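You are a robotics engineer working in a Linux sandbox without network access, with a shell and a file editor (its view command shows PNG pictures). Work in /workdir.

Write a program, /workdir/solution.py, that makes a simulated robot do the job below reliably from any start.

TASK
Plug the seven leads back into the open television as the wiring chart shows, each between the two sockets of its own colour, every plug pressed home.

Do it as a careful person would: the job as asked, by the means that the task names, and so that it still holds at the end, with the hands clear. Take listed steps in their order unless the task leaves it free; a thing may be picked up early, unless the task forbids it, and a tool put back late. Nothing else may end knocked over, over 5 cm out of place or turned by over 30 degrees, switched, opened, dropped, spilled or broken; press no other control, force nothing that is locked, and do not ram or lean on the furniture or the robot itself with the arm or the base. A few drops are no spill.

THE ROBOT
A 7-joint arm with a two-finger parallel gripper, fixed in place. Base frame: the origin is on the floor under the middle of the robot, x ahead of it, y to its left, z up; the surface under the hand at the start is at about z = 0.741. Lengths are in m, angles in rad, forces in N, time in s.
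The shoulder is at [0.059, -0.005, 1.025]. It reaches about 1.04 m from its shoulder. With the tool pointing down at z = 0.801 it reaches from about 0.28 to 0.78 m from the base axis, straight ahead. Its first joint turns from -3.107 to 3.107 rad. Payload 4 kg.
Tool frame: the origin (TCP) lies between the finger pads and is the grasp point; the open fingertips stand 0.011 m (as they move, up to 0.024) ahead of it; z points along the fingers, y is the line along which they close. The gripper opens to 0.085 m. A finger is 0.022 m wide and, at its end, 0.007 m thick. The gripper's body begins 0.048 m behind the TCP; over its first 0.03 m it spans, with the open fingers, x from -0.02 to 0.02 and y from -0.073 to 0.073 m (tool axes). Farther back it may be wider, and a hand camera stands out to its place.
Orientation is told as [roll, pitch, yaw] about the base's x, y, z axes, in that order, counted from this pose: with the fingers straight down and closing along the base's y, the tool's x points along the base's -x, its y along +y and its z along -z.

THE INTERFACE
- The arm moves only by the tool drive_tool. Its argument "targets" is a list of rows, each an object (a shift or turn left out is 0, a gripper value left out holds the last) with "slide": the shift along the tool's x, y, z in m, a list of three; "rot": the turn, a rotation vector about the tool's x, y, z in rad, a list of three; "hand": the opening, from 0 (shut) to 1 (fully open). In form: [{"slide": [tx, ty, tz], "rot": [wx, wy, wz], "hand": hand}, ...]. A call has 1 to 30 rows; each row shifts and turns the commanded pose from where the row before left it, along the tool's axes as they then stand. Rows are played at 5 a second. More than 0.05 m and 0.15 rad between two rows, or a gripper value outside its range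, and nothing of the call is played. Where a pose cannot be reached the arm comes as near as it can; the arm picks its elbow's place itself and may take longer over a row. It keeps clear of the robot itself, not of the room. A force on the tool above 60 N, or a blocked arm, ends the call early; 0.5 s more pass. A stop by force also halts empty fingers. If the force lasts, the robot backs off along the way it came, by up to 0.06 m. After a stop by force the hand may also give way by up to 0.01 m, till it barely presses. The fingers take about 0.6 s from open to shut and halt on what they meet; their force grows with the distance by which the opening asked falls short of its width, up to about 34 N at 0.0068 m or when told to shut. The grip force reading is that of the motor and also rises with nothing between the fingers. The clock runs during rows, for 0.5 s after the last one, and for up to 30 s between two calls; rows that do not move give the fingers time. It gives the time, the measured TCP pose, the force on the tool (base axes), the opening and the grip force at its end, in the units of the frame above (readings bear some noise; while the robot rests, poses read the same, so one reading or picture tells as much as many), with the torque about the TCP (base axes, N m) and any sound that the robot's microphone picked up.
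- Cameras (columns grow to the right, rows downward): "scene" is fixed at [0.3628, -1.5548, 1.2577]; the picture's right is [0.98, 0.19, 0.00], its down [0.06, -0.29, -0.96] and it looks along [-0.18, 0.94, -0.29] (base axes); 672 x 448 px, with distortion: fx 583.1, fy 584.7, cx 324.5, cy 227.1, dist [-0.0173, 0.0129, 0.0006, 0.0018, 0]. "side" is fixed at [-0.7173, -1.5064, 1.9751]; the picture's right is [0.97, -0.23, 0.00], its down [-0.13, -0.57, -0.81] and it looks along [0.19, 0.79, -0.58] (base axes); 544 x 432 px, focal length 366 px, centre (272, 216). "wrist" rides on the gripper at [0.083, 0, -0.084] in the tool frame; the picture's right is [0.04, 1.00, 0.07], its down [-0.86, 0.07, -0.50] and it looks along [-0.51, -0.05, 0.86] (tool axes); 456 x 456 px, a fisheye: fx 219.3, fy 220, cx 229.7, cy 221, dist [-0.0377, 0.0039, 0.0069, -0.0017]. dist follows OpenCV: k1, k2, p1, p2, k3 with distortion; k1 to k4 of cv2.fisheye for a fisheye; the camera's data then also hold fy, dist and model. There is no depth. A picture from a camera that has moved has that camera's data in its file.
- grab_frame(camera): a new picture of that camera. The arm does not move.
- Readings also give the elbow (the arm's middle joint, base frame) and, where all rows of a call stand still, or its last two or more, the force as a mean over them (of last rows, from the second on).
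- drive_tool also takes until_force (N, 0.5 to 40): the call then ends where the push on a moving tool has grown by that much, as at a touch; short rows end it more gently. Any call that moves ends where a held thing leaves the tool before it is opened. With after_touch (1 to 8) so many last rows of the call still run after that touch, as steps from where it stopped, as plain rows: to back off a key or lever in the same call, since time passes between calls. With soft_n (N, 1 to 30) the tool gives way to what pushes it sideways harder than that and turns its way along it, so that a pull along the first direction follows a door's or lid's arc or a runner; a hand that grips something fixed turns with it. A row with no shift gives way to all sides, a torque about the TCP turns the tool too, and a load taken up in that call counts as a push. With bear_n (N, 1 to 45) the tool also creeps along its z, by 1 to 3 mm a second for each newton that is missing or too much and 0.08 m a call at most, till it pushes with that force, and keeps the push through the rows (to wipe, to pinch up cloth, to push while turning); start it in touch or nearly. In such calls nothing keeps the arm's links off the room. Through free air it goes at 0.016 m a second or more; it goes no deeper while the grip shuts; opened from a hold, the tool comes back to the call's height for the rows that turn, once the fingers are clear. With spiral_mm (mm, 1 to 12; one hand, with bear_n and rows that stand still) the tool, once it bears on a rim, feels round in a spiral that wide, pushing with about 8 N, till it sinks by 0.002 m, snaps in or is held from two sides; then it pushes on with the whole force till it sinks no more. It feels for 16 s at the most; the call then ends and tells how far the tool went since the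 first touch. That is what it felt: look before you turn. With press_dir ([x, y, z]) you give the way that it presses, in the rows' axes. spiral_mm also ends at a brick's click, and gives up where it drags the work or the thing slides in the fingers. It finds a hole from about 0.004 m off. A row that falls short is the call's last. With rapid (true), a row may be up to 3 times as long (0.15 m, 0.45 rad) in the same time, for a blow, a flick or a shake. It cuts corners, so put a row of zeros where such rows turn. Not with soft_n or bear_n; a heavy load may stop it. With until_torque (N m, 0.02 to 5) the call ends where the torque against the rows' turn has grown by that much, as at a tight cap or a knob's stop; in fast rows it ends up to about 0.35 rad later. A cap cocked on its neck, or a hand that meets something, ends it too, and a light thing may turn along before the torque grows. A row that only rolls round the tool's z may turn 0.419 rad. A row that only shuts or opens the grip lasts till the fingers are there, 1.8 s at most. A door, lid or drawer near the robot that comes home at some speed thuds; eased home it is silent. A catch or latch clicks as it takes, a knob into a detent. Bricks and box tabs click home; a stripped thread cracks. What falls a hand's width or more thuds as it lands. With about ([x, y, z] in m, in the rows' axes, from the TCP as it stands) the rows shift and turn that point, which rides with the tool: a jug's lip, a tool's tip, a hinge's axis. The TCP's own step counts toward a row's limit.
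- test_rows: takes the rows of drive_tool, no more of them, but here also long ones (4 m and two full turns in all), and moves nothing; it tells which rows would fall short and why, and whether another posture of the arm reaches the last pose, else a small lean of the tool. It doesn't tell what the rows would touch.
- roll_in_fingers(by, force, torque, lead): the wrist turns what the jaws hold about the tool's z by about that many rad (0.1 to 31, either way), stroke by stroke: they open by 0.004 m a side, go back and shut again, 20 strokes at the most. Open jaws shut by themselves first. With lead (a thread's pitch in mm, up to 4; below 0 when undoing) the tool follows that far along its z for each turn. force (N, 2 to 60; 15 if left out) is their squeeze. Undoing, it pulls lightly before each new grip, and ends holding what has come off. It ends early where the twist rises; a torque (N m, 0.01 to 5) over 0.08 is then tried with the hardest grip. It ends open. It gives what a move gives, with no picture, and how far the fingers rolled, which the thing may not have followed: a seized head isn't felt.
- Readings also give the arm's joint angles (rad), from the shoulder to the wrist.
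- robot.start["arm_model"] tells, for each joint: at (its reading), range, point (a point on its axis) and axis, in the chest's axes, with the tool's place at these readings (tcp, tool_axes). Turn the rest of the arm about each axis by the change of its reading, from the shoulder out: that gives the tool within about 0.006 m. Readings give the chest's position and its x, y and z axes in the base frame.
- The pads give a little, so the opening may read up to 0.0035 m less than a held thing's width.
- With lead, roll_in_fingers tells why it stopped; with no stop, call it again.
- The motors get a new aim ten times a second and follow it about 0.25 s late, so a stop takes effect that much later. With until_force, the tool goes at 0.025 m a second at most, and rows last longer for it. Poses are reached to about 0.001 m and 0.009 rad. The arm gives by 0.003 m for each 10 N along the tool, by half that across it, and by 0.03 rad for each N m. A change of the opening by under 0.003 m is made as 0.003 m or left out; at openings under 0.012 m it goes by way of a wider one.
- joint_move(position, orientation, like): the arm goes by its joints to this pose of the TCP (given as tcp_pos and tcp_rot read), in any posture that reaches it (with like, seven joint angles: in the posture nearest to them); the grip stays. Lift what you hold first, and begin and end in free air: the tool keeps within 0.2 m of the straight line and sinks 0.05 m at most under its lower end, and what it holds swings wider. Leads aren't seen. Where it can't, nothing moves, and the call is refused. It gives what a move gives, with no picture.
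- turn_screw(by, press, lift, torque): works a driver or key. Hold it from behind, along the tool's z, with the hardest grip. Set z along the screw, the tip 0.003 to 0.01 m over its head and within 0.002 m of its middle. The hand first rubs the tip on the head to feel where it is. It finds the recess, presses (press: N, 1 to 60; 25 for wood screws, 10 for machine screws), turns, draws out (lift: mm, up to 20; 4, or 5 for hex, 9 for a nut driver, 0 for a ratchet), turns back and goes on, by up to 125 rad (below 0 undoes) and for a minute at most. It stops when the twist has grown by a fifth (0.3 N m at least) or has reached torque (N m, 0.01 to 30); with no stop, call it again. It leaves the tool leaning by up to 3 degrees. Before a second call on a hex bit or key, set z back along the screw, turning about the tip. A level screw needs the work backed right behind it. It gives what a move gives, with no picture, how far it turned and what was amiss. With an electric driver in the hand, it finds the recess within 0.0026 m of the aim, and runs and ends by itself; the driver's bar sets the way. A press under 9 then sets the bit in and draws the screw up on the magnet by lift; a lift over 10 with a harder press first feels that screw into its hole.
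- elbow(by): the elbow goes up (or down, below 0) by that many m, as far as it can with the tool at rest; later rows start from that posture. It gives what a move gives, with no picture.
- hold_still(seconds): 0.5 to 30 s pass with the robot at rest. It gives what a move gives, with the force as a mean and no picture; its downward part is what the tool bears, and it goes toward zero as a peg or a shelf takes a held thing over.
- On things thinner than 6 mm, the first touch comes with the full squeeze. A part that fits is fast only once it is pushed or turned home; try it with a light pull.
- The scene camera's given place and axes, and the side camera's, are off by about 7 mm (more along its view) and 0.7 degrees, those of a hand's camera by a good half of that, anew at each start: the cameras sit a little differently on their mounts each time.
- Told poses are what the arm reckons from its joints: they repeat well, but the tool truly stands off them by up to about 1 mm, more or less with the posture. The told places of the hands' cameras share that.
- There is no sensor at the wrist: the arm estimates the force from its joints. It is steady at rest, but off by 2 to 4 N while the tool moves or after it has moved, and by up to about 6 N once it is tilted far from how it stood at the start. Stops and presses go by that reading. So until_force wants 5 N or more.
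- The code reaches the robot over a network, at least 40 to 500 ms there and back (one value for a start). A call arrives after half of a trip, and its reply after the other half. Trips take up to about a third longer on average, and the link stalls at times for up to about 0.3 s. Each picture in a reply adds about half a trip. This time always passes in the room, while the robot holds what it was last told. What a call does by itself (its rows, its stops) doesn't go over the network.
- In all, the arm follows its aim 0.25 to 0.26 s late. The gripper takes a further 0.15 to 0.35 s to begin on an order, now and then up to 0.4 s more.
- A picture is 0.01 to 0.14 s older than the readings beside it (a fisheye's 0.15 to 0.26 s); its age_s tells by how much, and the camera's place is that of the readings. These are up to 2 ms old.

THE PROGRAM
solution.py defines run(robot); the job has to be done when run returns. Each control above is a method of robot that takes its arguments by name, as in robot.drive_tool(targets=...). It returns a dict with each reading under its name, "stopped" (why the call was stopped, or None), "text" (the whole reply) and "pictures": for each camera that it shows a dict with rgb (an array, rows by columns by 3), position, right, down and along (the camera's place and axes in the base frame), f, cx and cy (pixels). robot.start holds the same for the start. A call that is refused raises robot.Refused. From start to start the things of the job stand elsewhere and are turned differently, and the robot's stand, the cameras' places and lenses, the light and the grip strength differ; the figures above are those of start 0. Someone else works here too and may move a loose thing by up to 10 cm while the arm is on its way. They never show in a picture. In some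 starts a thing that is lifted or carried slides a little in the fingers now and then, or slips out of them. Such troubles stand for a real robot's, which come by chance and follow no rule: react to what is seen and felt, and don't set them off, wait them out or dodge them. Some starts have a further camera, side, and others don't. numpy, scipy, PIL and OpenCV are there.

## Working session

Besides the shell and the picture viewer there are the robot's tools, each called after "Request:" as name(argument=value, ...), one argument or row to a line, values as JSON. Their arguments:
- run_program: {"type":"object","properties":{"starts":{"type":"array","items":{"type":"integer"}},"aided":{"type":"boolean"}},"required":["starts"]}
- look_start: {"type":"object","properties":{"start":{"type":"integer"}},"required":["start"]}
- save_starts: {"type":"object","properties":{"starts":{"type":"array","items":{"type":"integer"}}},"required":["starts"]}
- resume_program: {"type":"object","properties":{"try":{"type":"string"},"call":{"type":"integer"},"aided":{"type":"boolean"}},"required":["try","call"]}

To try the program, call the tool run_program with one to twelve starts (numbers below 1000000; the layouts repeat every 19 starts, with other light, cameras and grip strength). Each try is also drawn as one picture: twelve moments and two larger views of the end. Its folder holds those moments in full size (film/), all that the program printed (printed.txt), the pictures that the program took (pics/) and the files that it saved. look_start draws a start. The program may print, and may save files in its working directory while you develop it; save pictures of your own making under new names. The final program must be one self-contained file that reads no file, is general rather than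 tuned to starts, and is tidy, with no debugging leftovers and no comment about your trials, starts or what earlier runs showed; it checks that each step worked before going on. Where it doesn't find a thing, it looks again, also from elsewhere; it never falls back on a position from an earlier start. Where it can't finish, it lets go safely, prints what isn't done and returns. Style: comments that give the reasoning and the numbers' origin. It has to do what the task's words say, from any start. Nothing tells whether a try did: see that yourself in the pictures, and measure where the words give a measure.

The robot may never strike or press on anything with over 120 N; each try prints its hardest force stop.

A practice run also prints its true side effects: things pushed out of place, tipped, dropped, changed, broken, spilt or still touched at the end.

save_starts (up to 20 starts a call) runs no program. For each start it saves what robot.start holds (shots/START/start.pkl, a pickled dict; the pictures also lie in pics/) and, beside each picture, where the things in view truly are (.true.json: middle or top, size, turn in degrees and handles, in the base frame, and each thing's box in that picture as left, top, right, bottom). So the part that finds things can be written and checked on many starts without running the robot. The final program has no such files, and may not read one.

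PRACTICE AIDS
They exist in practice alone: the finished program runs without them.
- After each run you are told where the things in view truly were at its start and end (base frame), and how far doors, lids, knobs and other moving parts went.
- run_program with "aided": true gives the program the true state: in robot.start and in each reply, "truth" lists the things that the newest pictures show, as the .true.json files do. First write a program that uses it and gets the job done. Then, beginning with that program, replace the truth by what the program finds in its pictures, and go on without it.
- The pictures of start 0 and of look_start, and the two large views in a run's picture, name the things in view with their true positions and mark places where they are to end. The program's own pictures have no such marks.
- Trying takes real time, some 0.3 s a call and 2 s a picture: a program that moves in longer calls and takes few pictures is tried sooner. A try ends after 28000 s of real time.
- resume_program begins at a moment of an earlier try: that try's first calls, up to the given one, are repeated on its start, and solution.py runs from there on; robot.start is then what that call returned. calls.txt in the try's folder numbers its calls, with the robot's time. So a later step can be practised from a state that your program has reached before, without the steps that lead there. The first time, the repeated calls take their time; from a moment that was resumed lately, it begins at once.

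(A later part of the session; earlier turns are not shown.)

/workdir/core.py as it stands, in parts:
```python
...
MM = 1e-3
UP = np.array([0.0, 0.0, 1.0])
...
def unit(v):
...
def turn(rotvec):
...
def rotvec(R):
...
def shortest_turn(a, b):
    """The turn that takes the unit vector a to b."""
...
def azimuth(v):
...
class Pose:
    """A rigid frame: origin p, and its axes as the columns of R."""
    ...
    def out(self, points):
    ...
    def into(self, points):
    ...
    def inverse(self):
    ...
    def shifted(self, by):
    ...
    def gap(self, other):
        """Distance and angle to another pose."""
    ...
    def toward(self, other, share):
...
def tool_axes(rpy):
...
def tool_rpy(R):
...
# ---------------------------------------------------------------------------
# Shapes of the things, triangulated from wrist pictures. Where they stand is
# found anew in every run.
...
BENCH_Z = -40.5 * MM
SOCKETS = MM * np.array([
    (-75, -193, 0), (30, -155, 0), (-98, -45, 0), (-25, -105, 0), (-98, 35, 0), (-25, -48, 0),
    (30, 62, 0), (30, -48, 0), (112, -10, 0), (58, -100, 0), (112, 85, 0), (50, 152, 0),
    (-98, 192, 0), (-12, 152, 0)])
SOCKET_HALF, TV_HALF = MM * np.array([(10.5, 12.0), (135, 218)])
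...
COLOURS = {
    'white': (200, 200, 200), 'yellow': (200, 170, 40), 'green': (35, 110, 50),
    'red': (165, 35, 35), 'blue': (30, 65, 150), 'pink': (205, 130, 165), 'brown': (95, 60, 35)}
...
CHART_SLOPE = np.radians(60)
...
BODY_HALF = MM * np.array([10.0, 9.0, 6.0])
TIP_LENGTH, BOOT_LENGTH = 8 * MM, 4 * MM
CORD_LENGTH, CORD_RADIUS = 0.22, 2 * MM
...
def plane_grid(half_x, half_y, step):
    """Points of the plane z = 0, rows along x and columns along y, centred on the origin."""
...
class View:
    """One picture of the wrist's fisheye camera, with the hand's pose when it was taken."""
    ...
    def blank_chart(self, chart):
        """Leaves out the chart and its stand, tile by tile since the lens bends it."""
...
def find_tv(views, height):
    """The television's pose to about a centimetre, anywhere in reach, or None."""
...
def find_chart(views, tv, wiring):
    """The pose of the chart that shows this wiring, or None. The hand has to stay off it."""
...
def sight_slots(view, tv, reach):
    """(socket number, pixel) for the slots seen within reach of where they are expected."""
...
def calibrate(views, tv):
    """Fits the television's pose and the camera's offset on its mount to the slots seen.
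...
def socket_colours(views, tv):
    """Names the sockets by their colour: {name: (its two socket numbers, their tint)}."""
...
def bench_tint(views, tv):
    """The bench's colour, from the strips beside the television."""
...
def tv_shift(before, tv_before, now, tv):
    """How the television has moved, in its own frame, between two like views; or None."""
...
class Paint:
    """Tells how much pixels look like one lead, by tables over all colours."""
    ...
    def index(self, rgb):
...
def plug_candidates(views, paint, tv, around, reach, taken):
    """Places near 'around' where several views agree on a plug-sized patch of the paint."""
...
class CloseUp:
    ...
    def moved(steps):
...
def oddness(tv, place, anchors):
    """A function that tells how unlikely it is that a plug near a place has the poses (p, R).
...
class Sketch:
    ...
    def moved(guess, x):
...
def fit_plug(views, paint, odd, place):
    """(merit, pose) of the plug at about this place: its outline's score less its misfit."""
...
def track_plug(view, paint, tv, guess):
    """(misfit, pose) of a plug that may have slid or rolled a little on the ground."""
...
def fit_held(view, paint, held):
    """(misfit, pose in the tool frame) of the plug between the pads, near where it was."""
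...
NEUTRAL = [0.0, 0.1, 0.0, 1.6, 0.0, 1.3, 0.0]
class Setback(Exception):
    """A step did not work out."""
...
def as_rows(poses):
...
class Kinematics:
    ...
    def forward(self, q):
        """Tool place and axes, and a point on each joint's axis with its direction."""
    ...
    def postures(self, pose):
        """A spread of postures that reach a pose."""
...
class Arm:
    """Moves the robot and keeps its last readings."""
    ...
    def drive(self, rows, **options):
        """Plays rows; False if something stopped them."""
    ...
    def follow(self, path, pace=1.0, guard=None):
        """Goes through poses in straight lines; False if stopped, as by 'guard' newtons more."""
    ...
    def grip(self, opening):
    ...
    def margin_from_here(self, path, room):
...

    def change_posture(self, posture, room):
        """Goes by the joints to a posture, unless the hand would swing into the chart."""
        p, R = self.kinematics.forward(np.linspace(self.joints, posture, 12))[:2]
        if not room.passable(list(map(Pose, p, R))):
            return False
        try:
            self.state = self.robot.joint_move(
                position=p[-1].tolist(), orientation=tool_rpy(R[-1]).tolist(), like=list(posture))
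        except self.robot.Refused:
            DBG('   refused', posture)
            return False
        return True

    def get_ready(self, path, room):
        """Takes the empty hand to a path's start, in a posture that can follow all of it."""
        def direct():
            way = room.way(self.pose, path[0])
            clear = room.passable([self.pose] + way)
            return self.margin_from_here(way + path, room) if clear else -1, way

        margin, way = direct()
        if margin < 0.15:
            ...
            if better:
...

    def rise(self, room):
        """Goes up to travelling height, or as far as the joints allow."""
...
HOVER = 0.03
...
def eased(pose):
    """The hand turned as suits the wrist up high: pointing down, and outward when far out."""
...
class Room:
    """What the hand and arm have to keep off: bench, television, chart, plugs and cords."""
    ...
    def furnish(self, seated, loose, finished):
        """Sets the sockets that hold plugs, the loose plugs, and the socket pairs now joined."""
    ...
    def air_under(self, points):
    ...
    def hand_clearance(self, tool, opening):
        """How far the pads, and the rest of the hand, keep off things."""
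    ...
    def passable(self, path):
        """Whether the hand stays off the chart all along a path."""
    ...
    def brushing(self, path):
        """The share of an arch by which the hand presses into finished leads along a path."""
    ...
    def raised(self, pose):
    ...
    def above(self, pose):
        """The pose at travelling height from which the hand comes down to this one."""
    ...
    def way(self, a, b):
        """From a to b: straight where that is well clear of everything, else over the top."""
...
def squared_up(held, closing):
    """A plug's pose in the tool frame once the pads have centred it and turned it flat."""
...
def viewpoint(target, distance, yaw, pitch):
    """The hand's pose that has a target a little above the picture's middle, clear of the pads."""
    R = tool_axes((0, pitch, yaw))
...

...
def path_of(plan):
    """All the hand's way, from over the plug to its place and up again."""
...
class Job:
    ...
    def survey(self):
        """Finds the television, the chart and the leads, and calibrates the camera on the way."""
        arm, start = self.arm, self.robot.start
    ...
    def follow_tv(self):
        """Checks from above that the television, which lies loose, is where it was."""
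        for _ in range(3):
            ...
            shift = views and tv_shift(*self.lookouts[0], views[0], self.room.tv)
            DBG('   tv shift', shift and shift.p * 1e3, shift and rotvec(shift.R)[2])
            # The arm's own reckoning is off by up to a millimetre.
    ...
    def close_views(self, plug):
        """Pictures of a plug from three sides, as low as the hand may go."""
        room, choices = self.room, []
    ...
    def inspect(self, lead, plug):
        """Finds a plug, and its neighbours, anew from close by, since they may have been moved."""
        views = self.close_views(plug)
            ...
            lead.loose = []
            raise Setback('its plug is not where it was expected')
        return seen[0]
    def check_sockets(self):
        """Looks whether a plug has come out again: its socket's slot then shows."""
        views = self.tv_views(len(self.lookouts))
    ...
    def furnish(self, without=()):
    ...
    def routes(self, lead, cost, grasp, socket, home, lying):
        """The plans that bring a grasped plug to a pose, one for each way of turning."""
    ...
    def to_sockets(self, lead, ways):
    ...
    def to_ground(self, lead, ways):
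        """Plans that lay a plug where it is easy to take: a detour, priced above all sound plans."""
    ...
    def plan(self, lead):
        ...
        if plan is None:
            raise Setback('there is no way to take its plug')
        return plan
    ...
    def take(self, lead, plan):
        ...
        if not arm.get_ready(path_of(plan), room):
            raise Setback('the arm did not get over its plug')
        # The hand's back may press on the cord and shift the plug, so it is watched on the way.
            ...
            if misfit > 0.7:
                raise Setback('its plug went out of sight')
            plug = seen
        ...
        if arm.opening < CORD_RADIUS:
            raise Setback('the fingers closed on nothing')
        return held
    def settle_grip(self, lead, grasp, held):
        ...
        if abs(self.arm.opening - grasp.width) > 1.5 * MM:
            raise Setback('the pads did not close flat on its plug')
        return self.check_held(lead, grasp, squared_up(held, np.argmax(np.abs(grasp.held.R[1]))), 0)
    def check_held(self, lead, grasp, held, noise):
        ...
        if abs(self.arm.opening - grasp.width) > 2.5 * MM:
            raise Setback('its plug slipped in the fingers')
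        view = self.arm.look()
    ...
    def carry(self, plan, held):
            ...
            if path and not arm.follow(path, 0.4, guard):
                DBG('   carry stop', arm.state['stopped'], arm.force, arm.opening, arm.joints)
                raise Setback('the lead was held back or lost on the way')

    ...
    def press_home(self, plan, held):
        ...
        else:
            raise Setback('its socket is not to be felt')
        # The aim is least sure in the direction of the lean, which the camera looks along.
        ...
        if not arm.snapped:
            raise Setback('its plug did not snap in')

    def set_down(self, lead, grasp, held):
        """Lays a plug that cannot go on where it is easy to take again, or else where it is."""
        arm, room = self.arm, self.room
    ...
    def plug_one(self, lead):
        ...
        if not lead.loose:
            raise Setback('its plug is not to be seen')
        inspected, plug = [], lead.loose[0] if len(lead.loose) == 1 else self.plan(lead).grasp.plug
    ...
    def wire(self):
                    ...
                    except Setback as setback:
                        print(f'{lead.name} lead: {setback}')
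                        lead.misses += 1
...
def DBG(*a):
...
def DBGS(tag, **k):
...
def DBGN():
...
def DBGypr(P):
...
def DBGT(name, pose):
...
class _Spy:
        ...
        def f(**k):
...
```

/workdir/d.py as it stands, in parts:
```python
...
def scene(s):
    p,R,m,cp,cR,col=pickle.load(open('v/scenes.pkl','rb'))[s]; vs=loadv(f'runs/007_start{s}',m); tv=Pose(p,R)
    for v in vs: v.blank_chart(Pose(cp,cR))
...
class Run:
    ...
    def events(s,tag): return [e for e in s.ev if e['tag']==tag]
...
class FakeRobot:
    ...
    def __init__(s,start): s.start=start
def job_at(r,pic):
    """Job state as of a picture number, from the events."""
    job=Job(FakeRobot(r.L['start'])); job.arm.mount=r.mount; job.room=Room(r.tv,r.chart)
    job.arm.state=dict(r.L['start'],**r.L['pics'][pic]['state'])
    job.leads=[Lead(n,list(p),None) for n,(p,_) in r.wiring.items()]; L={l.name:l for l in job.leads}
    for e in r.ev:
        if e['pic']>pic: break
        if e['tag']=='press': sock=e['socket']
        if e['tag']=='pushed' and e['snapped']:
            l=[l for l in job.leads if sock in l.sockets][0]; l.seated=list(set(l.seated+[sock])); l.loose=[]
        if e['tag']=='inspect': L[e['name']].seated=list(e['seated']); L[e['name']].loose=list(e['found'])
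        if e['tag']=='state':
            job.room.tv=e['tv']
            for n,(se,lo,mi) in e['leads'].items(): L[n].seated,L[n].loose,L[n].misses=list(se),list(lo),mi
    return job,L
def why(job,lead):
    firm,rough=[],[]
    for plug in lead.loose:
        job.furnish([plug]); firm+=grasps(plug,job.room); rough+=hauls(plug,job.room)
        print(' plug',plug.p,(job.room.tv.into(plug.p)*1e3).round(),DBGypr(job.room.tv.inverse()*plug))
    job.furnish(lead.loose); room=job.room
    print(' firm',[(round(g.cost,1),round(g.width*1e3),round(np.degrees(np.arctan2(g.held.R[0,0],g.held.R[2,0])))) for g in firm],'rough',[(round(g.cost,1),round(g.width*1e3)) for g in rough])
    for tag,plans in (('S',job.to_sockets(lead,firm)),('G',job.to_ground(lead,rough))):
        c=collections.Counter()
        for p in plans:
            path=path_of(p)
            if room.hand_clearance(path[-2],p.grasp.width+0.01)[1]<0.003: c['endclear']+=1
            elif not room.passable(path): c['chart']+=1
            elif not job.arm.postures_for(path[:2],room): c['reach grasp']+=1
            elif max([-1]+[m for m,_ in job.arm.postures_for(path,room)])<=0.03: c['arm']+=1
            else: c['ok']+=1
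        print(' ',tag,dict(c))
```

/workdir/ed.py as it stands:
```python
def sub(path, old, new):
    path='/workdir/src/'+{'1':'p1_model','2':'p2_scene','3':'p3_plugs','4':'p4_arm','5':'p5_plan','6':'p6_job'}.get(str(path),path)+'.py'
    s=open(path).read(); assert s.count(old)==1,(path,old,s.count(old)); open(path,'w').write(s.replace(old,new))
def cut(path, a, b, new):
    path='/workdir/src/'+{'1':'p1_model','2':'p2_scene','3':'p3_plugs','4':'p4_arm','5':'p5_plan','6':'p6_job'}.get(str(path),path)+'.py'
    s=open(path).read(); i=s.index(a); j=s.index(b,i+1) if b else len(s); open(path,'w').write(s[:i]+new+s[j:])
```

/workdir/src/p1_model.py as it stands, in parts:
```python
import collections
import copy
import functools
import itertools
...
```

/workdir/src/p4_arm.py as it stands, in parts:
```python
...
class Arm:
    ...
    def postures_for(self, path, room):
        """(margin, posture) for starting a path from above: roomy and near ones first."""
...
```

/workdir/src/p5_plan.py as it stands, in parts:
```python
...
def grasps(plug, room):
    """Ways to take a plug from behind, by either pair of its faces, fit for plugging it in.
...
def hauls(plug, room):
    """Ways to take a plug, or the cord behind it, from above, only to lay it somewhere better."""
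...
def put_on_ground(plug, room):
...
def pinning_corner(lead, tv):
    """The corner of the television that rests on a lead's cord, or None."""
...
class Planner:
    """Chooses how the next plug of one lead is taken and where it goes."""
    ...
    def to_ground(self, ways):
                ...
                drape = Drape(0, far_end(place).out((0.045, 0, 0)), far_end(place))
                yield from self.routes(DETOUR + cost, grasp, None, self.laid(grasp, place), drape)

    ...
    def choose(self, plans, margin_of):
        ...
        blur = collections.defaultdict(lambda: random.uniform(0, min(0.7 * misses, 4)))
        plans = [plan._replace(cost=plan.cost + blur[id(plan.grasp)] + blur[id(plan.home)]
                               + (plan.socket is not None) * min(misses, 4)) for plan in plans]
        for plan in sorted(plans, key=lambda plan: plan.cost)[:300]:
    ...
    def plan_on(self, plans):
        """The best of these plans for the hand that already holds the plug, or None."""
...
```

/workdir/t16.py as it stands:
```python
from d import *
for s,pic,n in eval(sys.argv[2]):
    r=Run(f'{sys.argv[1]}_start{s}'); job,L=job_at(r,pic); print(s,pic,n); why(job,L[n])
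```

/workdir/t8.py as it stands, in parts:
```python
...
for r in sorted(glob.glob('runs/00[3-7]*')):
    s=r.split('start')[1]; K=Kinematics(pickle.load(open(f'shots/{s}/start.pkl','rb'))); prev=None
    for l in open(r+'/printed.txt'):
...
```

```bash
cd /workdir && cat > /tmp/e2.py <<'E'
import sys; sys.path.insert(0,'/workdir')
from ed import *
sub(5,"""blur[id(plan.home)]
                               + (plan.socket is not None) * min(misses, 4)) for plan in plans]""","""blur[id(plan.home)])
                 for plan in plans]""")
sub(5,"yield from self.routes(DETOUR + cost, grasp,","yield from self.routes(lead.detour + cost, grasp,")
E
python3 /tmp/e2.py; cat > src/p6_job.py <<'E'
# ---------------------------------------------------------------------------
# Looking round
# ---------------------------------------------------------------------------

# Socket tops over the floor, to a centimetre: the told bench height and the television's.
NOMINAL_HEIGHT = 0.741 - BENCH_Z
# Merits of a fit: it is worth a closer look, it is taken for a plug, it surely is one.
FAINT_MERIT, LEAST_MERIT, SURE_MERIT = -0.25, 0.0, 0.5


def viewpoint(target, distance, yaw, pitch):
    """The hand's pose that has a target a little above the picture's middle, clear of the pads."""
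    R = tool_axes((0, pitch, yaw))
    return Pose(target - R @ ((0.083, 0, -0.084) + distance * np.array([-0.2, 0, 0.98])), R)


class Lead:
    def __init__(self, name, sockets, paint):
        self.name, self.sockets, self.paint = name, sockets, paint
        self.seated = []        # the sockets that hold its plugs
        self.loose = []         # the poses of its other plugs, as far as they are known
        self.mirages = []       # places that seemed to hold one of them, but did not
        self.misses = 0         # how often it has had its turn since a plug last went in
        self.detour = DETOUR    # what laying it down elsewhere costs at present

    @property
    def done(self):
        return len(self.seated) == 2


class Scout:
    """Keeps the picture of the room and the leads up to date, with the wrist's camera."""

    def __init__(self, arm):
        self.arm, self.room, self.leads = arm, None, []
        self.lookouts = []      # (view, the television's pose then) from the survey

    def look(self):
        view = self.arm.look()
        view.blank_chart(self.room.chart)
        return view

    def look_from(self, poses):
        self.room.furnish(self.leads)
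        return [self.look() for pose in poses if self.arm.get_ready([pose], self.room)]

    def survey(self):
        """Finds the television, the chart and the leads, and calibrates the camera on the way."""
        arm = self.arm
        far = [View(arm.robot.start['pictures']['wrist'], arm.pose, arm.opening, arm.mount)]
        high = NOMINAL_HEIGHT + 0.28        # 5 cm over the chart, wherever that stands
        arm.grip(0.034)
        for x, y in ((0.4, -0.08), (0.4, -0.2), (0.4, 0.04), (0.32, -0.08), (0.5, -0.08),
                     (0.36, 0.25), (0.36, -0.4), (0.4, -0.12)):
            arm.follow([arm.pose.shifted(max(high - arm.pose.p[2], 0) * UP)])
            pose = Pose((x, y, high), tool_axes((0, 0.2, np.pi)))
            if not arm.move_joints(pose, NEUTRAL):
                arm.follow([pose])
            far.append(arm.look())
            tv = find_tv(far[-4:], NOMINAL_HEIGHT)
            near = tv and self.views_all_round(tv)
            fit = near and calibrate(near, tv)
            if fit:
                break
        else:
            raise Setback('the television and its sockets are not to be made out')
        tv, arm.mount = fit
        near = [view for view in near if len(sight_slots(view, tv, 1.5 * MM)) >= 3]
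        wiring, bench = socket_colours(near, tv), bench_tint(near, tv)
        self.room = Room(tv, find_chart(far + near, tv, wiring) or self.room.chart)
        tints = {name: colour for name, (_, colour) in wiring.items()}
        self.leads = [Lead(name, pair, Paint(name, tints, bench))
                      for name, (pair, _) in wiring.items()]
        # From the middle outward, so that no lead has to be laid out across a finished one.
        self.leads.sort(key=lambda lead: abs(SOCKETS[lead.sockets, 1].mean()))
        self.lookouts = [(view, tv) for view in near]
        DBGS('scene', tv=tv, chart=self.room.chart, mount=arm.mount, wiring=wiring, bench=bench)
        for view in near:
            view.blank_chart(self.room.chart)
        views = near + self.bench_views(0)
        for lead in self.leads:
            self.spot(lead, views)

    def views_all_round(self, tv):
        """Pictures of the sockets with the wrist turned and tilted every way."""
        # Until the chart is found, it is taken to stand right behind the television.
        self.room = Room(tv, tv * Pose((0.15, 0, BENCH_Z), turn((0, -CHART_SLOPE, 0))))
        poses = [viewpoint(tv.out((0, y, 0)), distance, azimuth(tv.p) + quarters * np.pi / 2, pitch)
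                 for y, distance, quarters, pitch in (
                     (0, 0.33, 2, 0.3), (-0.1, 0.27, 3, 0.4), (0.1, 0.27, 3, -0.1), (0.1, 0.27, 2, 0.6),
                     (-0.1, 0.27, 2, 0.6), (-0.1, 0.27, 1, -0.1), (0.1, 0.27, 1, 0.4))]
        return [self.arm.look() for pose in poses
                if self.arm.get_ready([self.room.raised(pose)], self.room)]

    def bench_views(self, variant):
        """Pictures of the bench round the television; each variant looks from other sides."""
        yaw = np.pi + (0, 0.8, -0.8)[variant % 3]
        places = self.room.tv.out([(x, y, BENCH_Z) for x, y in (
            (0.15, 0.36), (-0.08, 0.36), (-0.08, -0.34), (0.15, -0.34))])
        return self.look_from([self.room.raised(viewpoint(place, 0.3, azimuth(place) + yaw, 0.35))
                               for place in places])

    def tv_views(self, lookouts):
        return self.look_from([self.room.tv * tv.inverse() * view.tool for view, tv in lookouts])

    def close_views(self, plug, variant):
        """Pictures of a plug from three sides, as low as the hand may go."""
        room, choices = self.room, []
        room.furnish(self.leads)
        for rank, yaw in enumerate(np.roll([np.pi, 2.1, -2.1, 1.0, -1.0], -variant)):
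            R, poses = tool_axes((0, 0, azimuth(plug.p) + yaw)), []
            # The fingers stay beside the plug, where they do not hide it.
            for shift in ((-0.04, 0.1, 0), (-0.15, 0, 0), (-0.04, -0.1, 0)):
                pose = eased(Pose(plug.p + R @ shift + 0.07 * UP, R))
                while room.air_under(pose.out(room.hull)).min() < 0.04 or room.brushing([pose] * 2):
                    pose = pose.shifted(0.01 * UP)
                if room.passable([pose] * 2) and len(self.arm.kinematics.postures(pose)) > 5:
                    poses.append(pose)
            choices.append((sum(0.4 + plug.p[2] - pose.p[2] for pose in poses) - 0.02 * rank, poses))
        return self.look_from(max(choices, key=lambda choice: choice[0])[1])

    def plugs_in(self, views, lead, around, reach, count, least):
        """Up to 'count' further loose plugs of a lead that the views show, the surest first."""
        tv, found = self.room.tv, []
        anchors = tv.out(SOCKETS[lead.seated])
        known = [*(anchors + 0.015 * UP), *(plug.p for plug in lead.loose), *lead.mirages]
        places = [place for place in plug_candidates(views, lead.paint, tv, around, reach, known)
                  if (np.linalg.norm(anchors - place, axis=1) < CORD_LENGTH + 0.03).all()]
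        for place in places[:8]:
            merit, plug = fit_plug(views, lead.paint, oddness(tv, place, anchors), place)
            others = known + [other.p for _, other in found]
            is_socket = np.linalg.norm(tv.out(SOCKETS - 0.005 * UP) - plug.p, axis=1).min() < 0.013
            if merit > least and not is_socket and all(np.linalg.norm(plug.p - p) > 0.02 for p in others):
                found.append((merit, plug))
            if sum(merit > SURE_MERIT for merit, _ in found) >= count:
                break
        DBG('   found', lead.name, [(round(float(m), 2), (tv.into(q.p) * 1e3).round().astype(int).tolist()) for m, q in found])
        return [self.at_rest(plug) for _, plug in sorted(found, key=lambda f: -f[0])[:count]]

    def at_rest(self, plug):
        """Evens out the noise of a fit where the plug plainly lies flat on the ground."""
        flat = Pose(plug.p, turn(azimuth(plug.R[:, 0]) * UP))
        resting = put_on_ground(flat, self.room)
        if abs(plug.R[2, 2]) > np.cos(0.12) and flat.gap(resting)[0] < 3 * MM:
            return flat.toward(resting, 0.4)
        return plug

    def spot(self, lead, views):
        """Searches all the bench for a lead's loose plugs."""
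        lead.loose = []
        lead.loose = self.plugs_in(views, lead, self.room.tv.out((0.08, 0, 0)), (0.35, 0.65),
                                   2 - len(lead.seated), FAINT_MERIT)

    def search(self, lead):
        self.spot(lead, self.tv_views(self.lookouts[:5]) + self.bench_views(lead.misses))
        if not lead.loose:
            lead.mirages = []
            raise Setback('its plug is not to be seen')

    def inspect(self, lead, plug):
        """Finds a plug, and its neighbours, anew from close by, since they may have been moved."""
        views = self.close_views(plug, lead.misses)
        for other in self.leads:
            for near in [q for q in other.loose if other is not lead and q.gap(plug)[0] < 0.07]:
                other.loose.remove(near)
                other.loose += self.plugs_in(views, other, near.p, (0.06, 0.06), 1, LEAST_MERIT) or [near]
        lead.loose.remove(plug)
        seen = views and self.plugs_in(views, lead, plug.p, (0.11, 0.11), 1, LEAST_MERIT)
        DBGS('inspect', name=lead.name, n=len(views), guess=plug, found=seen, seated=list(lead.seated))
        DBG('   seen', lead.name, len(views), [(self.room.tv.into(q.p) * 1e3).round(1) for q in [plug] + seen], [DBGypr(self.room.tv.inverse() * q) for q in seen], [DBGT(lead.name, q) for q in seen])
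        if not seen:
            lead.mirages.append(plug.p)
            raise Setback('its plug is not where it was expected')
        lead.loose += seen
        return seen[0]

    def follow_tv(self):
        """Checks from above that the television, which lies loose, is where it was."""
        for lookout in [self.lookouts[0]] * 3:
            views = self.tv_views([lookout])
            shift = views and tv_shift(*lookout, views[0], self.room.tv)
            DBG('   tv shift', shift and shift.p * 1e3, shift and rotvec(shift.R)[2])
            # The arm's own reckoning is off by up to a millimetre.
            if not shift or np.abs(shift.out(SOCKETS) - SOCKETS).max() < 1.5 * MM:
                break
            self.room.tv = self.room.tv * shift

    def level_tv(self):
        """Notes that the television has come down flat, off the cord that it lay on."""
        tv = self.room.tv
        drop = np.abs(tv.R[2, :2]) @ TV_HALF
        self.room = Room(Pose(tv.p - drop * UP, turn(azimuth(tv.R[:, 0]) * UP)), self.room.chart)

    def check_sockets(self):
        """Looks whether a plug has come out again: its socket's slot then shows."""
        self.follow_tv()
        views = self.tv_views(self.lookouts)
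        slots = collections.Counter(
            k for view in views for k, _ in sight_slots(view, self.room.tv, 2 * MM))
        DBGS('check', n=len(views), seated=[k for lead in self.leads for k in lead.seated])
        DBG('slots', dict(slots))
        for lead in self.leads:
            if any(slots[k] >= 3 for k in lead.seated):
                lead.seated, lead.loose = [k for k in lead.seated if slots[k] < 3], []


E
cat > src/p7_job.py <<'E'
# ---------------------------------------------------------------------------
# Pressing a plug home
# ---------------------------------------------------------------------------

# Arm and grip together give about this much for each newton, downward and sideways.
GIVE_DOWN, GIVE_ASIDE = 0.45 * MM, 0.2 * MM


class Insertion:
    """Feels for a slot with the held plug and presses it in until it snaps.

    The plug is lifted between tries: dragged over the socket, it would pivot in the fingers.
    """

    def __init__(self, arm, home, held):
        self.arm, self.home, self.down = arm, home, home.R[:, 0]
        # The hand's pose that has the plug's tip in the slot's mouth.
        self.top = (home * held.inverse()).shifted(-TIP_LENGTH * self.down)
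        self.unloaded = arm.force
        arm.sounds = ''

    @property
    def snapped(self):
        return 'snap' in self.arm.sounds

    @property
    def depth(self):
        return (self.arm.pose.p - self.top.p) @ self.down

    @property
    def load(self):
        return (self.unloaded - self.arm.force) @ self.down

    def slide(self, by):
        """Shifts the arm's aim, which under load lies ahead of where the hand is."""
        return self.arm.drive([{'slide': (by @ self.arm.pose.R).tolist()}])

    def touch(self, aim):
        """Sets the plug down with about 7 N, by aiming 3 mm too deep."""
        self.arm.follow([aim.shifted(-0.007 * self.down), aim.shifted(-0.003 * self.down)], 0.1)
        self.unloaded = self.arm.force
        self.arm.follow([aim.shifted(0.003 * self.down)], 0.07)

    def lift(self):
        self.slide(-(max(self.load, 0) * GIVE_DOWN + max(self.depth, 0) + 0.006) * self.down)

    def find_level(self):
        """Feels the socket's top beside the slot: pictures tell a held plug's length least well."""
        self.top = self.top.shifted(-0.003 * self.down)
        for _ in range(6):
            self.touch(self.top.shifted(0.006 * self.home.R[:, 2]))
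            depth = self.depth
            self.top = self.top.shifted(depth * self.down)
            DBG('   level', depth * 1e3, self.arm.force - self.unloaded)
            if depth < 1.5 * MM:
                self.lift()
            if abs(depth) < 1.0 * MM:
                return
        raise Setback('its socket is not to be felt')

    def rock(self):
        """Rocks the plug by 4 degrees each way about the slot's mouth, to free it if wedged."""
        here, mouth = self.arm.pose, self.home.out((BODY_HALF[0], 0, 0))
        spins = [turn(angle * here.R[:, 1]) for angle in (0, 0.035, 0.07, 0, -0.07, -0.035, 0)]
        self.arm.drive(as_rows([Pose(mouth + R @ (here.p - mouth), R @ here.R) for R in spins]))

    def push(self):
        """Pushes harder, 4 N at a time, for as long as the plug gives way. Returns the load.

        A slot resists like a spring, with up to 45 N at 4 mm, and then takes the plug in.
        """
        start = max(self.depth - MM, 0)
        for step in range(16):
            DBG('    push', (self.arm.pose.p - self.top.p) @ self.home.R * 1e3, (self.arm.force - self.unloaded) @ self.home.R, self.snapped)
            if self.load > (14 if self.snapped else 48) or self.depth > TIP_LENGTH + 1.5 * MM \
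                    or not self.snapped and self.depth < min(0.2 + 0.3 * step, 3) * MM:
                break
            # Giving way to most of the sideways force lets the slot centre the plug.
            aside = self.arm.force - self.unloaded + self.load * self.down
            if not self.slide(0.002 * self.down + 0.7 * GIVE_ASIDE * np.clip(aside, -8, 8)):
                break
            if self.load > 27 and self.depth > 2.5 * MM and not self.snapped:
                self.rock()
        return self.load

    def push_afresh(self, width):
        """Half way in, a plug stands by itself. A fresh grip, higher up, takes out any wedging."""
        self.slide(-max(self.load, 0) * GIVE_DOWN * self.down)
        self.arm.grip(width + 0.008)
        self.slide((0.003 - self.depth) * self.down)
        self.arm.grip(0)
        self.slide(0.003 * self.down)
        self.push()

    def attempt(self, width, doubt):
        """Tries the likeliest places for the slot; whether the plug snapped in."""
        DBGS('press', top=self.top, home=self.home)
        self.find_level()
        # The aim is least sure in the direction of the lean, which the camera looks along.
        pads = unit(self.top.R[:, 1] - (self.top.R[:, 1] @ self.down) * self.down)
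        grid = plane_grid(7 * MM, 5 * MM, 0.25 * MM)
        chance = np.exp(-np.hypot(grid[..., 0] / 1.2, grid[..., 1] / 0.7) / MM / np.sqrt(doubt))
        offsets = grid @ np.array([np.cross(pads, self.down), pads, self.down])
        for _ in range(12):
            self.touch(self.top.shifted(offsets.reshape(-1, 3)[cv2.blur(chance, (9, 9)).argmax()]))
            tried = self.arm.pose.p - self.top.p - self.depth * self.down
            DBG('   feel', tried @ self.home.R * 1e3, self.depth * 1e3)
            load = self.push()
            if not self.snapped and self.depth > 4 * MM:
                self.push_afresh(width)
            DBGS('pushed', pose=self.arm.pose, snapped=self.snapped, top=self.top)
            if self.snapped:
                self.slide(-max(self.load, 0) * GIVE_DOWN * self.down)
                return True
            # After a hard or a deep push the plug may sit differently in the fingers.
            shaken = load > 20 or self.depth > 2.5 * MM
            self.top = self.top.shifted(0.3 * self.depth * self.down)
            self.lift()
            if shaken:
                break
            chance /= 1 + (1.4 * MM / (np.linalg.norm(offsets - tried, axis=-1) + 0.2 * MM)) ** 6
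        return False


# ---------------------------------------------------------------------------
# The job
# ---------------------------------------------------------------------------

class Job:
    def __init__(self, robot):
        self.arm = Arm(robot)
        self.scout = Scout(self.arm)

    @property
    def room(self):
        return self.scout.room

    def prepare(self, planner):
        """Looks closely at a lead's plugs, until the best plan is for one that has been seen."""
        lead, inspected = planner.lead, []
        if not lead.loose:
            self.scout.search(lead)
        while True:
            unseen = [plug for plug in lead.loose if plug not in inspected]
            plan = planner.plan() if inspected or len(unseen) > 1 else None
            if plan and plan.grasp.plug in inspected:
                return plan
            if not unseen:
                raise Setback('there is no way to take its plug')
            inspected.append(self.scout.inspect(lead, plan.grasp.plug if plan else unseen[0]))

    def take(self, lead, plan):
        """Lowers the open hand round a plug and closes it. Returns the grasp as it came out."""
        arm, room, grasp = self.arm, self.room, plan.grasp
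        # The hand's back may press on the cord and shift the plug, so it is watched on the way.
        plug, tool = grasp.plug, grasp.tool
        for height in (0.02, 0, 0, 0):
            arm.follow([tool.shifted(height * UP)], 0.3, 8)
            misfit, seen = track_plug(self.scout.look(), lead.paint, room.tv, plug)
            DBG('   near', height, misfit, (seen.p - plug.p) * 1e3, DBGypr(room.tv.inverse() * seen), bool(arm.state['stopped']), (arm.pose.p - tool.p) * 1e3, DBGT(lead.name, seen))
            DBGS('near', name=lead.name, guess=plug, plug=seen, h=height, seated=list(lead.seated))
            if misfit > 0.8:
                raise Setback('its plug went out of sight')
            plug = seen
            spin = turn(rotvec(shortest_turn(grasp.plug.R[:, 0], plug.R[:, 0])) * UP)
            tool = Pose(plug.p + spin @ (grasp.tool.p - grasp.plug.p), spin @ grasp.tool.R)
            tool.p[2] = grasp.tool.p[2]
            if height:
                arm.follow([tool.shifted(height * UP)], 0.3)
            elif np.all(np.array(arm.pose.gap(tool)) < (2 * MM, 0.12)):
                break
        held = arm.pose.inverse() * plug
        arm.grip(0)
        DBG('   width', arm.opening, 'wanted', grasp.width, arm.force)
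        if arm.opening < CORD_RADIUS:
            raise Setback('the fingers closed on nothing')
        return grasp._replace(plug=plug, tool=arm.pose, held=held)

    def firm_up(self, lead, grasp):
        """Makes sure that the pads lie flat on a pair of faces, and looks how the plug sits."""
        for wait in (10, 0):
            misses = np.abs(self.arm.opening - 2 * BODY_HALF[1:])
            if misses.min() > MM and wait:
                self.arm.drive([{}] * wait)
        if misses.min() > 1.5 * MM:
            raise Setback('the pads did not close flat on its plug')
        closing = 1 + misses.argmin()
        grasp = grasp._replace(held=squared_up(grasp.held, closing), width=2 * BODY_HALF[closing])
        return self.look_in_hand(lead, grasp, 1, 0)

    def look_in_hand(self, lead, grasp, doubt, noise):
        """The grasp with the plug's pose looked at anew, if it has slid by more than 'noise'."""
        if abs(self.arm.opening - grasp.width) > 2.5 * MM:
            raise Setback('its plug slipped in the fingers')
        seen = fit_held(self.arm.look(), lead.paint, grasp.held, doubt)
        DBG('   held', grasp.held.into(seen.p) * 1e3, np.degrees(rotvec(grasp.held.R.T @ seen.R)), self.arm.opening, DBGT(lead.name, self.arm.pose * seen))
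        DBGS('held', name=lead.name, guess=grasp.held, seen=seen)
        return grasp._replace(held=seen) if grasp.held.gap(seen)[0] > noise else grasp

    def carry(self, plan, held):
        """Takes the held plug to just over its place, ready to stop if the lead is caught."""
        arm = self.arm
        for path, guard in zip(plan.route(arm.pose, held, plan.home), (15, None, 18)):
            if path and not arm.follow(path, 0.4, guard):
                DBG('   carry stop', arm.state['stopped'], arm.force, arm.opening, arm.joints)
                raise Setback('the lead was held back or lost on the way')

    def lay_down(self, lead, plan, held):
        self.carry(plan, held)
        self.arm.follow([plan.home * held.inverse()], 0.3, 6)
        # It has been laid as well as can be, so from there even a poor plan is worth a try.
        lead.loose, lead.detour = [plug for plug in (plan.home, plan.lying) if plug], 1.5 * DETOUR

    def plug_in(self, planner, plan, grasp):
        """Brings the held plug to a socket and presses it home."""
        lead = planner.lead
        distance, angle = grasp.held.gap(plan.grasp.held)
        if distance > 0.004 or angle > 0.15:
            plan = planner.plan_on(planner.to_sockets([grasp]))
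            if plan is None:
                raise Setback('its plug sits badly in the fingers')
        lead.loose = []
        self.carry(plan, grasp.held)
        for doubt in (1, 3, 4):
            self.arm.follow([(plan.home * grasp.held.inverse()).shifted(HOVER * UP)], 0.3)
            grasp = self.look_in_hand(lead, grasp, doubt, 1.5 * MM / doubt)
            if Insertion(self.arm, plan.home, grasp.held).attempt(grasp.width, doubt):
                lead.seated.append(plan.socket)
                lead.loose = [plan.lying] if plan.lying else []
                lead.misses, lead.detour, lead.mirages = 0, DETOUR, []
                return
        raise Setback('its plug did not snap in')

    def put_aside(self, planner, grasp):
        """Lays a plug that cannot go on where it is easy to take again, or else where it is."""
        arm, lead = self.arm, planner.lead
        lead.loose = []
        plan = arm.opening > CORD_RADIUS and not arm.state['stopped'] and planner.plan_on(
            planner.to_ground([grasp._replace(tool=arm.pose)]))
        with contextlib.suppress(Setback):
            if plan:
                self.lay_down(lead, plan, grasp.held)
        if arm.opening > CORD_RADIUS and not lead.loose:
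            air = min(self.room.hand_clearance(arm.pose, arm.opening)) - 0.015
            arm.follow([arm.pose.shifted(-max(air, 0) * UP)], 0.4, 8)

    def let_go(self):
        """Opens the fingers and draws them out of the cords.

        A cord may lie over a leaning finger or be wound round it. So the hand backs out and
        comes upright, and wherever it feels a pull it goes back and tries another way.
        """
        arm = self.arm
        arm.grip(max(arm.opening, 0.012) + 0.01)
        back = -arm.pose.R[:, 2]
        low = arm.pose.shifted(0.02 * back + 0.02 * UP)
        top = self.room.above(low)
        for sway, yaw in ((0.03, 0), (0.08, 0), (0, 1.5), (0, -1.5), (-0.08, 0), (0, 3), (0, -3)):
            R = turn(yaw * UP) @ top.R
            path = [low, Pose(low.toward(top, 0.35).p + sway * back * (1, 1, 0), R), Pose(top.p, R)]
            if self.room.passable(path[1:]) and arm.margin_from_here(path, self.room) > -0.05:
                if arm.follow(path, 0.5, 7):
                    return
                DBG('   snag', sway, yaw, arm.state['stopped'], arm.force, self.room.tv.into(arm.pose.p))
        DBG('   forced out')
        arm.follow([low], 0.5)
        arm.rise(self.room)

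    def take_turn(self, lead):
        """Takes one loose plug of a lead to its socket, or to a better place to take it from."""
        self.scout.follow_tv()
        planner = Planner(self.arm, self.room, self.scout.leads, lead)
        plan = self.prepare(planner)
        pinned = pinning_corner(lead, self.room.tv) is not None
        DBGS('state', tv=self.room.tv, leads={x.name: (list(x.seated), list(x.loose), x.misses) for x in self.scout.leads})
        # If taking it from here fails, laying it elsewhere becomes the better bet.
        lead.detour *= 0.7
        self.arm.grip(plan.grasp.opening)
        if not self.arm.get_ready(path_of(plan), self.room):
            raise Setback('the arm did not get over its plug')
        grasp = None
        try:
            grasp = self.take(lead, plan)
            lead.loose.remove(plan.grasp.plug)
            if plan.socket is None:
                self.lay_down(lead, plan, grasp.held)
            else:
                grasp = self.firm_up(lead, grasp)
                self.plug_in(planner, plan, grasp)
        except Setback:
            if grasp:
                self.put_aside(planner, grasp)
            raise
        finally:
            self.let_go()
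        if pinned:
            self.scout.level_tv()

    def wire(self):
        """Gives each lead its turns, then checks all sockets; three times round at the most."""
        for _ in range(3):
            for lead in self.scout.leads:
                for _ in range(7):
                    if lead.done:
                        break
                    DBG('==', lead.name, len(lead.seated), 't', self.arm.state['time_s'], DBGN())
                    try:
                        self.take_turn(lead)
                    except Setback as setback:
                        print(f'{lead.name} lead: {setback}')
                        lead.misses += 1
                    if 'pop' in self.arm.sounds:
                        self.arm.sounds = ''
                        self.scout.check_sockets()
            self.scout.check_sockets()
            if all(lead.done for lead in self.scout.leads):
                break


def run(robot):
    job = Job(robot)
    try:
        job.scout.survey()
        job.wire()
    except (Setback, robot.Refused) as trouble:
        print(f'Giving up: {trouble}')
    done = [lead.name for lead in job.scout.leads if lead.done]
    missing = [name for name in COLOURS if name not in done]
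    print(f'Not plugged in at both ends: {", ".join(missing)}' if missing
          else 'All seven leads are plugged in.')
E
cat > /tmp/e3.py <<'E'
import sys; sys.path.insert(0,'/workdir')
from ed import *
cut(4,"    def change_posture","    def get_ready",'''    def move_joints(self, pose, posture):
        """Goes by the joints to a pose, in a posture like the given one; False if refused."""
        try:
            self.state = self.robot.joint_move(
                position=pose.p.tolist(), orientation=tool_rpy(pose.R).tolist(), like=list(posture))
        except self.robot.Refused:
            DBG('   refused', posture)
            return False
        return True

    def change_posture(self, posture, room):
        """Goes by the joints to a posture, unless the hand would swing into the chart."""
        p, R = self.kinematics.forward(np.linspace(self.joints, posture, 12))[:2]
        swing = list(map(Pose, p, R))
        return room.passable(swing) and self.move_joints(swing[-1], posture)

''')
sub(1,"import copy\n","import contextlib\nimport copy\n")
E
python3 /tmp/e3.py; sed -i "s/'6':'p6_job'}/'6':'p6_job','7':'p7_job'}/" ed.py
cat > t9.py <<'E'
# offline planner dry run
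from d import *
import core,io,contextlib
class FR:
    Refused=Exception
order=sys.argv[2].split() if len(sys.argv)>2 else 'green red blue yellow pink brown white'.split()
V=len(sys.argv)>3
for s in eval(sys.argv[1]):
    p,R,m,cp,cR,col=pickle.load(open('v/scenes.pkl','rb'))[s]; tv=Pose(p,R); r=FR(); r.start=pickle.load(open(f'shots/{s}/start.pkl','rb'))
    arm=Arm(r); room=Room(tv,Pose(cp,cR)); leads=sorted([Lead(n,col[n][0],None) for n in col],key=lambda lead: abs(SOCKETS[lead.sockets, 1].mean()))
    for l,x in zip(leads,pickle.load(open(f'v/loose{s}.pkl','rb'))): l.loose=x
    leads.sort(key=lambda l:order.index(l.name))
    line=f'S{s}'; T=time.time()
    for l in leads:
        line+=' '+l.name[:2]+':'
        for k in range(4):
            if l.done: break
            t=time.time(); o=io.StringIO()
            with contextlib.redirect_stdout(o): plan=Planner(arm,room,leads,l).plan()
            if plan is None: line+='NONE '; break
            L=o.getvalue().splitlines()
            if V: print(l.name[:3],len(l.seated),f'{time.time()-t:.0f}s',' '.join(L[-2].split()[2:]+L[-1].split()).replace('lying None ','').replace('orbit None','').replace('[ ','[').replace('margin','m').replace('brush','b'))
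            line+=f"{plan.cost:.0f}{'G' if plan.socket is None else '/%d'%plan.socket if not l.seated else ''} "
            if pinning_corner(l,room.tv) is not None:
                sc=Scout(arm); sc.room=room; sc.level_tv(); room=sc.room
            l.loose=[plan.lying] if plan.lying else []
            if plan.socket is None: l.loose.append(put_on_ground(plan.home,room)); l.detour=18
            else: l.seated.append(plan.socket); l.detour=12
        l.seated=list(l.sockets); l.loose=[]
    print(line,f'{time.time()-T:.0f}s',flush=True)
E
export OMP_NUM_THREADS=1 OPENBLAS_NUM_THREADS=1; python3 build.py && python3 t9.py "[4]" "green red blue yellow pink brown white" v
```

```text
gre 0 1s m 0.21 b 0.0 plan 1.72 plug [176 407] socket [-25 -48] w 18 slant 27 g 0.82 lean [0.5 -0. ] lying [-50 -248] yaw 0.0264 
gre 1 0s m 0.3 b 0.0 plan 3.4 plug [-50 -248] socket [-98 35] w 18 slant -45 g 2.41 lean [0.7 -0. ] yaw -4.93 orbit -2.28
red 0 1s m 0.2 b 0.0 plan 2.07 plug [145 288] socket [30 -48] w 18 slant 27 g 0.87 lean [0.5 0. ] lying [26 -251] yaw 0.19 
red 1 0s m 0.27 b 0.0 plan 3.18 plug [26 -251] socket [30 62] w 18 slant 27 g 1.95 lean [-0.5 0. ] yaw 4.38 orbit 3.18
blu 0 1s m 0.26 b 0.0 plan 2.51 plug [100 -367] socket [58 -100] w 18 slant 27 g 2.33 lean [0.5 0. ] lying [30 -264] yaw -0.21 
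blu 1 0s m 0.33 b 0.92 plan 4.24 plug [30 -264] socket [112 -10] w 18 slant 33 g 1.42 lean [-0.5 -0. ] yaw 4.2 orbit 2.82
yel 0 2s m 0.37 b 0.0769 plan 2.9 plug [224 -268] socket [-25 -105] w 18 slant 27 g 1.95 lean [-0.5 -0. ] lying [20 -265] yaw 3.04 
yel 1 0s m 0.0537 b 0.0 plan 5.02 plug [20 -265] socket [-98 -45] w 18 slant 33 g 1.59 lean [-0.5 0. ] yaw -1.17 orbit -2.58
pin 0 2s m 0.21 b 0.0 plan 0.19 plug [197 355] socket [50 152] w 18 slant 27 g 0.83 lean [0.5 0. ] lying [5 312] yaw -0.0241 
pin 1 0s m 0.2 b 0.31 plan 3.27 plug [5 312] socket [112 85] w 18 slant 36 g 1.67 lean [-0.6 -0. ] yaw -4.31 orbit -2.73
bro 0 0s m 0.4 b 0.0 plan -1.74 plug [-3 264] GROUND [148 458] w 12 slant -90 g 0.0 lean [-0. 0.] lying [135 210] yaw -1.09 
bro 0 2s m 0.37 b 0.54 plan 2.36 plug [148 458] socket [-12 152] w 18 slant 30 g 1.86 lean [0.5 -0. ] lying [-57 312] yaw -1.52 
bro 1 0s m 0.13 b 0.0769 plan 3.57 plug [-57 312] socket [-98 192] w 18 slant 36 g 1.67 lean [0.6 -0. ] yaw -1.17 orbit 0.8
whi 0 1s m 0.25 b 0.15 plan 1.02 plug [177 -349] socket [30 -155] w 18 slant 27 g 2.33 lean [0.5 -0. ] lying [-15 -315] yaw 0.17 
whi 1 0s m 0.3 b 0.0 plan 1.97 plug [-15 -315] socket [-75 -193] w 18 slant 30 g 1.58 lean [-0.5 0. ] yaw -1.98 orbit -0.88
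S4 gr:2/5 3  re:2/7 3  bl:3/9 4  ye:3/3 5  pi:0/11 3  br:-2G 2/13 4  wh:1/1 2  13s
```

```bash
cd /workdir && export OMP_NUM_THREADS=1 OPENBLAS_NUM_THREADS=1; python3 t9.py "range(8)" > v/a.txt 2>&1 & python3 t9.py "range(8)" "green red blue yellow brown pink white" > v/b.txt 2>&1; wait; cat v/a.txt v/b.txt
python3 - <<'E'
s=open('/workdir/d.py').read(); i=s.index('def job_at')
open('/workdir/d.py','w').write(s[:i]+'''def job_at(r,pic):
    """Job state as of a picture number, from the events."""
    job=Job(FakeRobot(r.L['start'])); job.arm.mount=r.mount; sc=job.scout; sc.room=Room(r.tv,r.chart)
    job.arm.state=dict(r.L['start'],**r.L['pics'][pic]['state'])
    sc.leads=[Lead(n,list(p),None) for n,(p,_) in r.wiring.items()]; L={l.name:l for l in sc.leads}
    for e in r.ev:
        if e['pic']>pic: break
        if e['tag']=='press': sock=int(np.linalg.norm(sc.room.tv.out(SOCKETS)-e['home'].p,axis=1).argmin())
        if e['tag']=='pushed' and e['snapped']:
            l=[l for l in sc.leads if sock in l.sockets][0]; l.seated=list(set(l.seated+[sock])); l.loose=[]
        if e['tag']=='inspect': L[e['name']].seated=list(e['seated']); L[e['name']].loose=list(e['found'])
        if e['tag']=='state':
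            sc.room=Room(e['tv'],r.chart)
            for n,(se,lo,mi) in e['leads'].items(): L[n].seated,L[n].loose,L[n].misses=list(se),list(lo),mi
    return job,L
def why(job,lead):
    room=job.room; P=Planner(job.arm,room,job.scout.leads,lead); firm,rough=[],[]
    for plug in lead.loose:
        room.furnish(P.leads,lead,[plug]); firm+=grasps(plug,room); rough+=hauls(plug,room)
        print(' plug',plug.p,(room.tv.into(plug.p)*1e3).round(),DBGypr(room.tv.inverse()*plug))
    room.furnish(P.leads,lead,lead.loose)
    f=lambda G:[(round(float(g.cost),1),round(g.width*1e3),round(np.degrees(np.arctan2(g.held.R[0,0],g.held.R[2,0])))) for g in G]
    print(' firm',f(firm),'rough',f(rough))
    for tag,plans in (('S',P.to_sockets(firm)),('G',P.to_ground(rough+firm))):
        c=collections.Counter()
        for p in plans:
            path=path_of(p)
            if room.hand_clearance(path[-2],p.grasp.width+0.01)[1]<0.003: c['endclear']+=1
            elif not room.passable(path): c['chart']+=1
            elif not job.arm.postures_for(path[:2],room): c['reach grasp']+=1
            elif max([-1]+[m for m,_ in job.arm.postures_for(path,room)])<=0.03: c['arm']+=1
            else: c['ok']+=1
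        print(' ',tag,dict(c))
    import io,contextlib; o=io.StringIO()
    with contextlib.redirect_stdout(o): P.plan()
    print(o.getvalue().splitlines()[-1])
''')
E
python3 t16.py 011 "[(2,174,'pink'),(1,57,'red'),(6,102,'yellow'),(6,22,'green'),(1,208,'blue')]"
```

```text
S0 gr:4/5 5  re:4/7 4  bl:2/9 4  ye:4/3 6  pi:1/10 2  br:4/13 5  wh:-0/1 2  15s
S1 gr:5/5 4  re:4/7 4  bl:7/9 6  ye:4/3 5  pi:2/11 3  br:3/13 3  wh:2/0 2  15s
S2 gr:4/5 4  re:4/6 5  bl:3/9 4  ye:3/3 5  pi:1/11 2  br:5/13 4  wh:1/1 2  15s
S3 gr:3/5 4  re:4/7 4  bl:4/9 4  ye:7/3 6  pi:2/11 3  br:2/13 4  wh:0/0 2  15s
S4 gr:2/5 3  re:2/7 3  bl:3/9 4  ye:3/3 5  pi:0/11 3  br:-2G 2/13 4  wh:1/1 2  13s
S5 gr:3/5 4  re:4/6 5  bl:2/9 4  ye:4/3 6  pi:1/11 3  br:7/12 4  wh:1/1 2  13s
S6 gr:5/5 7  re:4/7 4  bl:2/9 4  ye:9/2 8  pi:1/11 2  br:3/13 4  wh:1/1 3  16s
S7 gr:4/5 6  re:4/6 5  bl:4/9 4  ye:8/3 12G 7  pi:2/11 5  br:4/13 5  wh:2/1 5  18s
S0 gr:4/5 5  re:4/7 4  bl:2/9 4  ye:4/3 6  br:3/13 5  pi:1/10 2  wh:-0/1 2  15s
S1 gr:5/5 4  re:4/7 4  bl:7/9 6  ye:4/3 5  br:2/13 2  pi:3/11 3  wh:2/0 2  15s
S2 gr:4/5 4  re:4/6 5  bl:3/9 4  ye:3/3 5  br:3/13 4  pi:2/11 2  wh:1/1 2  15s
S3 gr:3/5 4  re:4/7 4  bl:4/9 4  ye:7/3 6  br:2/13 4  pi:2/11 5  wh:0/0 2  15s
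S4 gr:2/5 3  re:2/7 3  bl:3/9 4  ye:3/3 5  br:-2G 1/13 3  pi:1/11 5  wh:1/1 2  13s
S5 gr:3/5 4  re:4/6 5  bl:2/9 4  ye:4/3 6  br:8/12 5  pi:2/11 4  wh:1/1 2  14s
S6 gr:5/5 7  re:4/7 4  bl:2/9 4  ye:9/2 8  br:2/13 4  pi:2/11 2  wh:1/1 3  15s
S7 gr:4/5 6  re:4/6 5  bl:4/9 4  ye:8/3 12G 7  br:2/13 5  pi:3/11 6  wh:2/1 5  18s
2 174 pink
 plug [0.4827 0.2071 0.7438] [ 57. 232. -28.] [43 25 92]
 firm [] rough [(4.1, 12, -80), (4.1, 12, 80)]
  S {}
  G {'ok': 48, 'arm': 35, 'endclear': 8, 'chart': 5}
   plan 16.53 plug [ 57 232] GROUND [106 255] w 12 slant -80 g 4.13 lean [-0.2  0.3] lying None yaw 0.86 orbit -0.25
1 57 red
 plug [0.605  0.0084 0.7558] [ 30. 236. -30.] [151  19  90]
 firm [] rough [(5.4, 12, -88), (5.4, 12, 88)]
  S {}
  G {'ok': 40, 'arm': 56}
   plan 19.42 plug [ 30 236] GROUND [  4 260] w 12 slant 88 g 5.38 lean [0.1 0.3] lying None yaw -0.93 orbit 0.11
6 102 yellow
 plug [ 0.2585 -0.3039  0.7476] [-117. -233.  -28.] [-78  30  12]
 firm [(3.3, 18, 27), (3.6, 18, 36), (4.1, 18, -45)] rough [(0.7, 12, -79), (0.7, 12, 79)]
  S {'reach grasp': 12, 'endclear': 8, 'arm': 4}
  G {'ok': 105, 'arm': 39, 'reach grasp': 96}
   plan 17.2 plug [-117 -233] GROUND [-44 116] w 12 slant -79 g 0.72 lean [0.2 0.3] lying None yaw 2.6 orbit 2.92
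6 22 green
 plug [ 0.3389 -0.3268  0.7447] [ -34. -239.  -31.] [-68  21  -5]
 firm [] rough [(3.4, 12, -88), (3.4, 12, 88)]
  S {}
  G {'ok': 65, 'arm': 27, 'endclear': 4}
   plan 15.62 plug [ -34 -239] GROUND [  87 -176] w 12 slant -88 g 3.36 lean [ 0.3 -0.2] lying None yaw 0.33 orbit 0.73
1 208 blue
 plug [ 0.571  -0.6691  0.7546] [ 156. -431.  -30.] [76 -1 50]
 firm [(9.4, 18, 33), (9.8, 18, -45), (3.4, 12, 33), (3.7, 12, 36), (4.3, 12, -45)] rough [(2.9, 12, -86), (2.9, 12, 86)]
    option 2.49 margin 0.37 brush 0.77
    option 1.7 margin 0.22 brush 0.31
   plan 1.7 plug [  87 -215] socket [  58 -100] w 18 slant 21 g 0.53 lean [ 0.4 -0. ] lying None yaw 1.35 orbit -0.39
    drape [ 0.11 -0.01  0.  ] -1 10.35 1.7
    option 3.93 margin 0.35 brush 1.08
   plan 3.93 plug [ 179 -205] socket [  58 -100] w 18 slant 36 g 1.46 lean [-0.6 -0. ] lying None yaw -1.56 orbit -0.89
    drape [ 0.11 -0.01  0.  ] 1 8.54 3.93
    option 4.67 margin 0.32 brush 1.08
    option 4.61 margin 0.19 brush 0.62
   plan 4.61 plug [  30 -264] socket [112 -10] w 18 slant -45 g 2.28 lean [-0.7 -0. ] lying None yaw 4.2 orbit 2.81
    drape [ 0.06 -0.1   0.  ] -1 1.7 4.61
    option 3.09 margin 0.31 brush 0.31
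   plan 3.09 plug [  86 -264] socket [112 -10] w 18 slant 33 g 1.42 lean [-0.5  0. ] lying None yaw 5.22 orbit 2.38
    drape [ 0.06 -0.1   0.  ] 1 3.89 3.09
  S {'reach grasp': 38, 'endclear': 2}
  G {'arm': 26, 'ok': 22, 'reach grasp': 116, 'endclear': 4}
   plan 18.49 plug [ 156 -431] GROUND [ 160 -300] w 12 slant -86 g 2.88 lean [-0.1  0.5] lying [ -88 -300] yaw -1.32 orbit None
```

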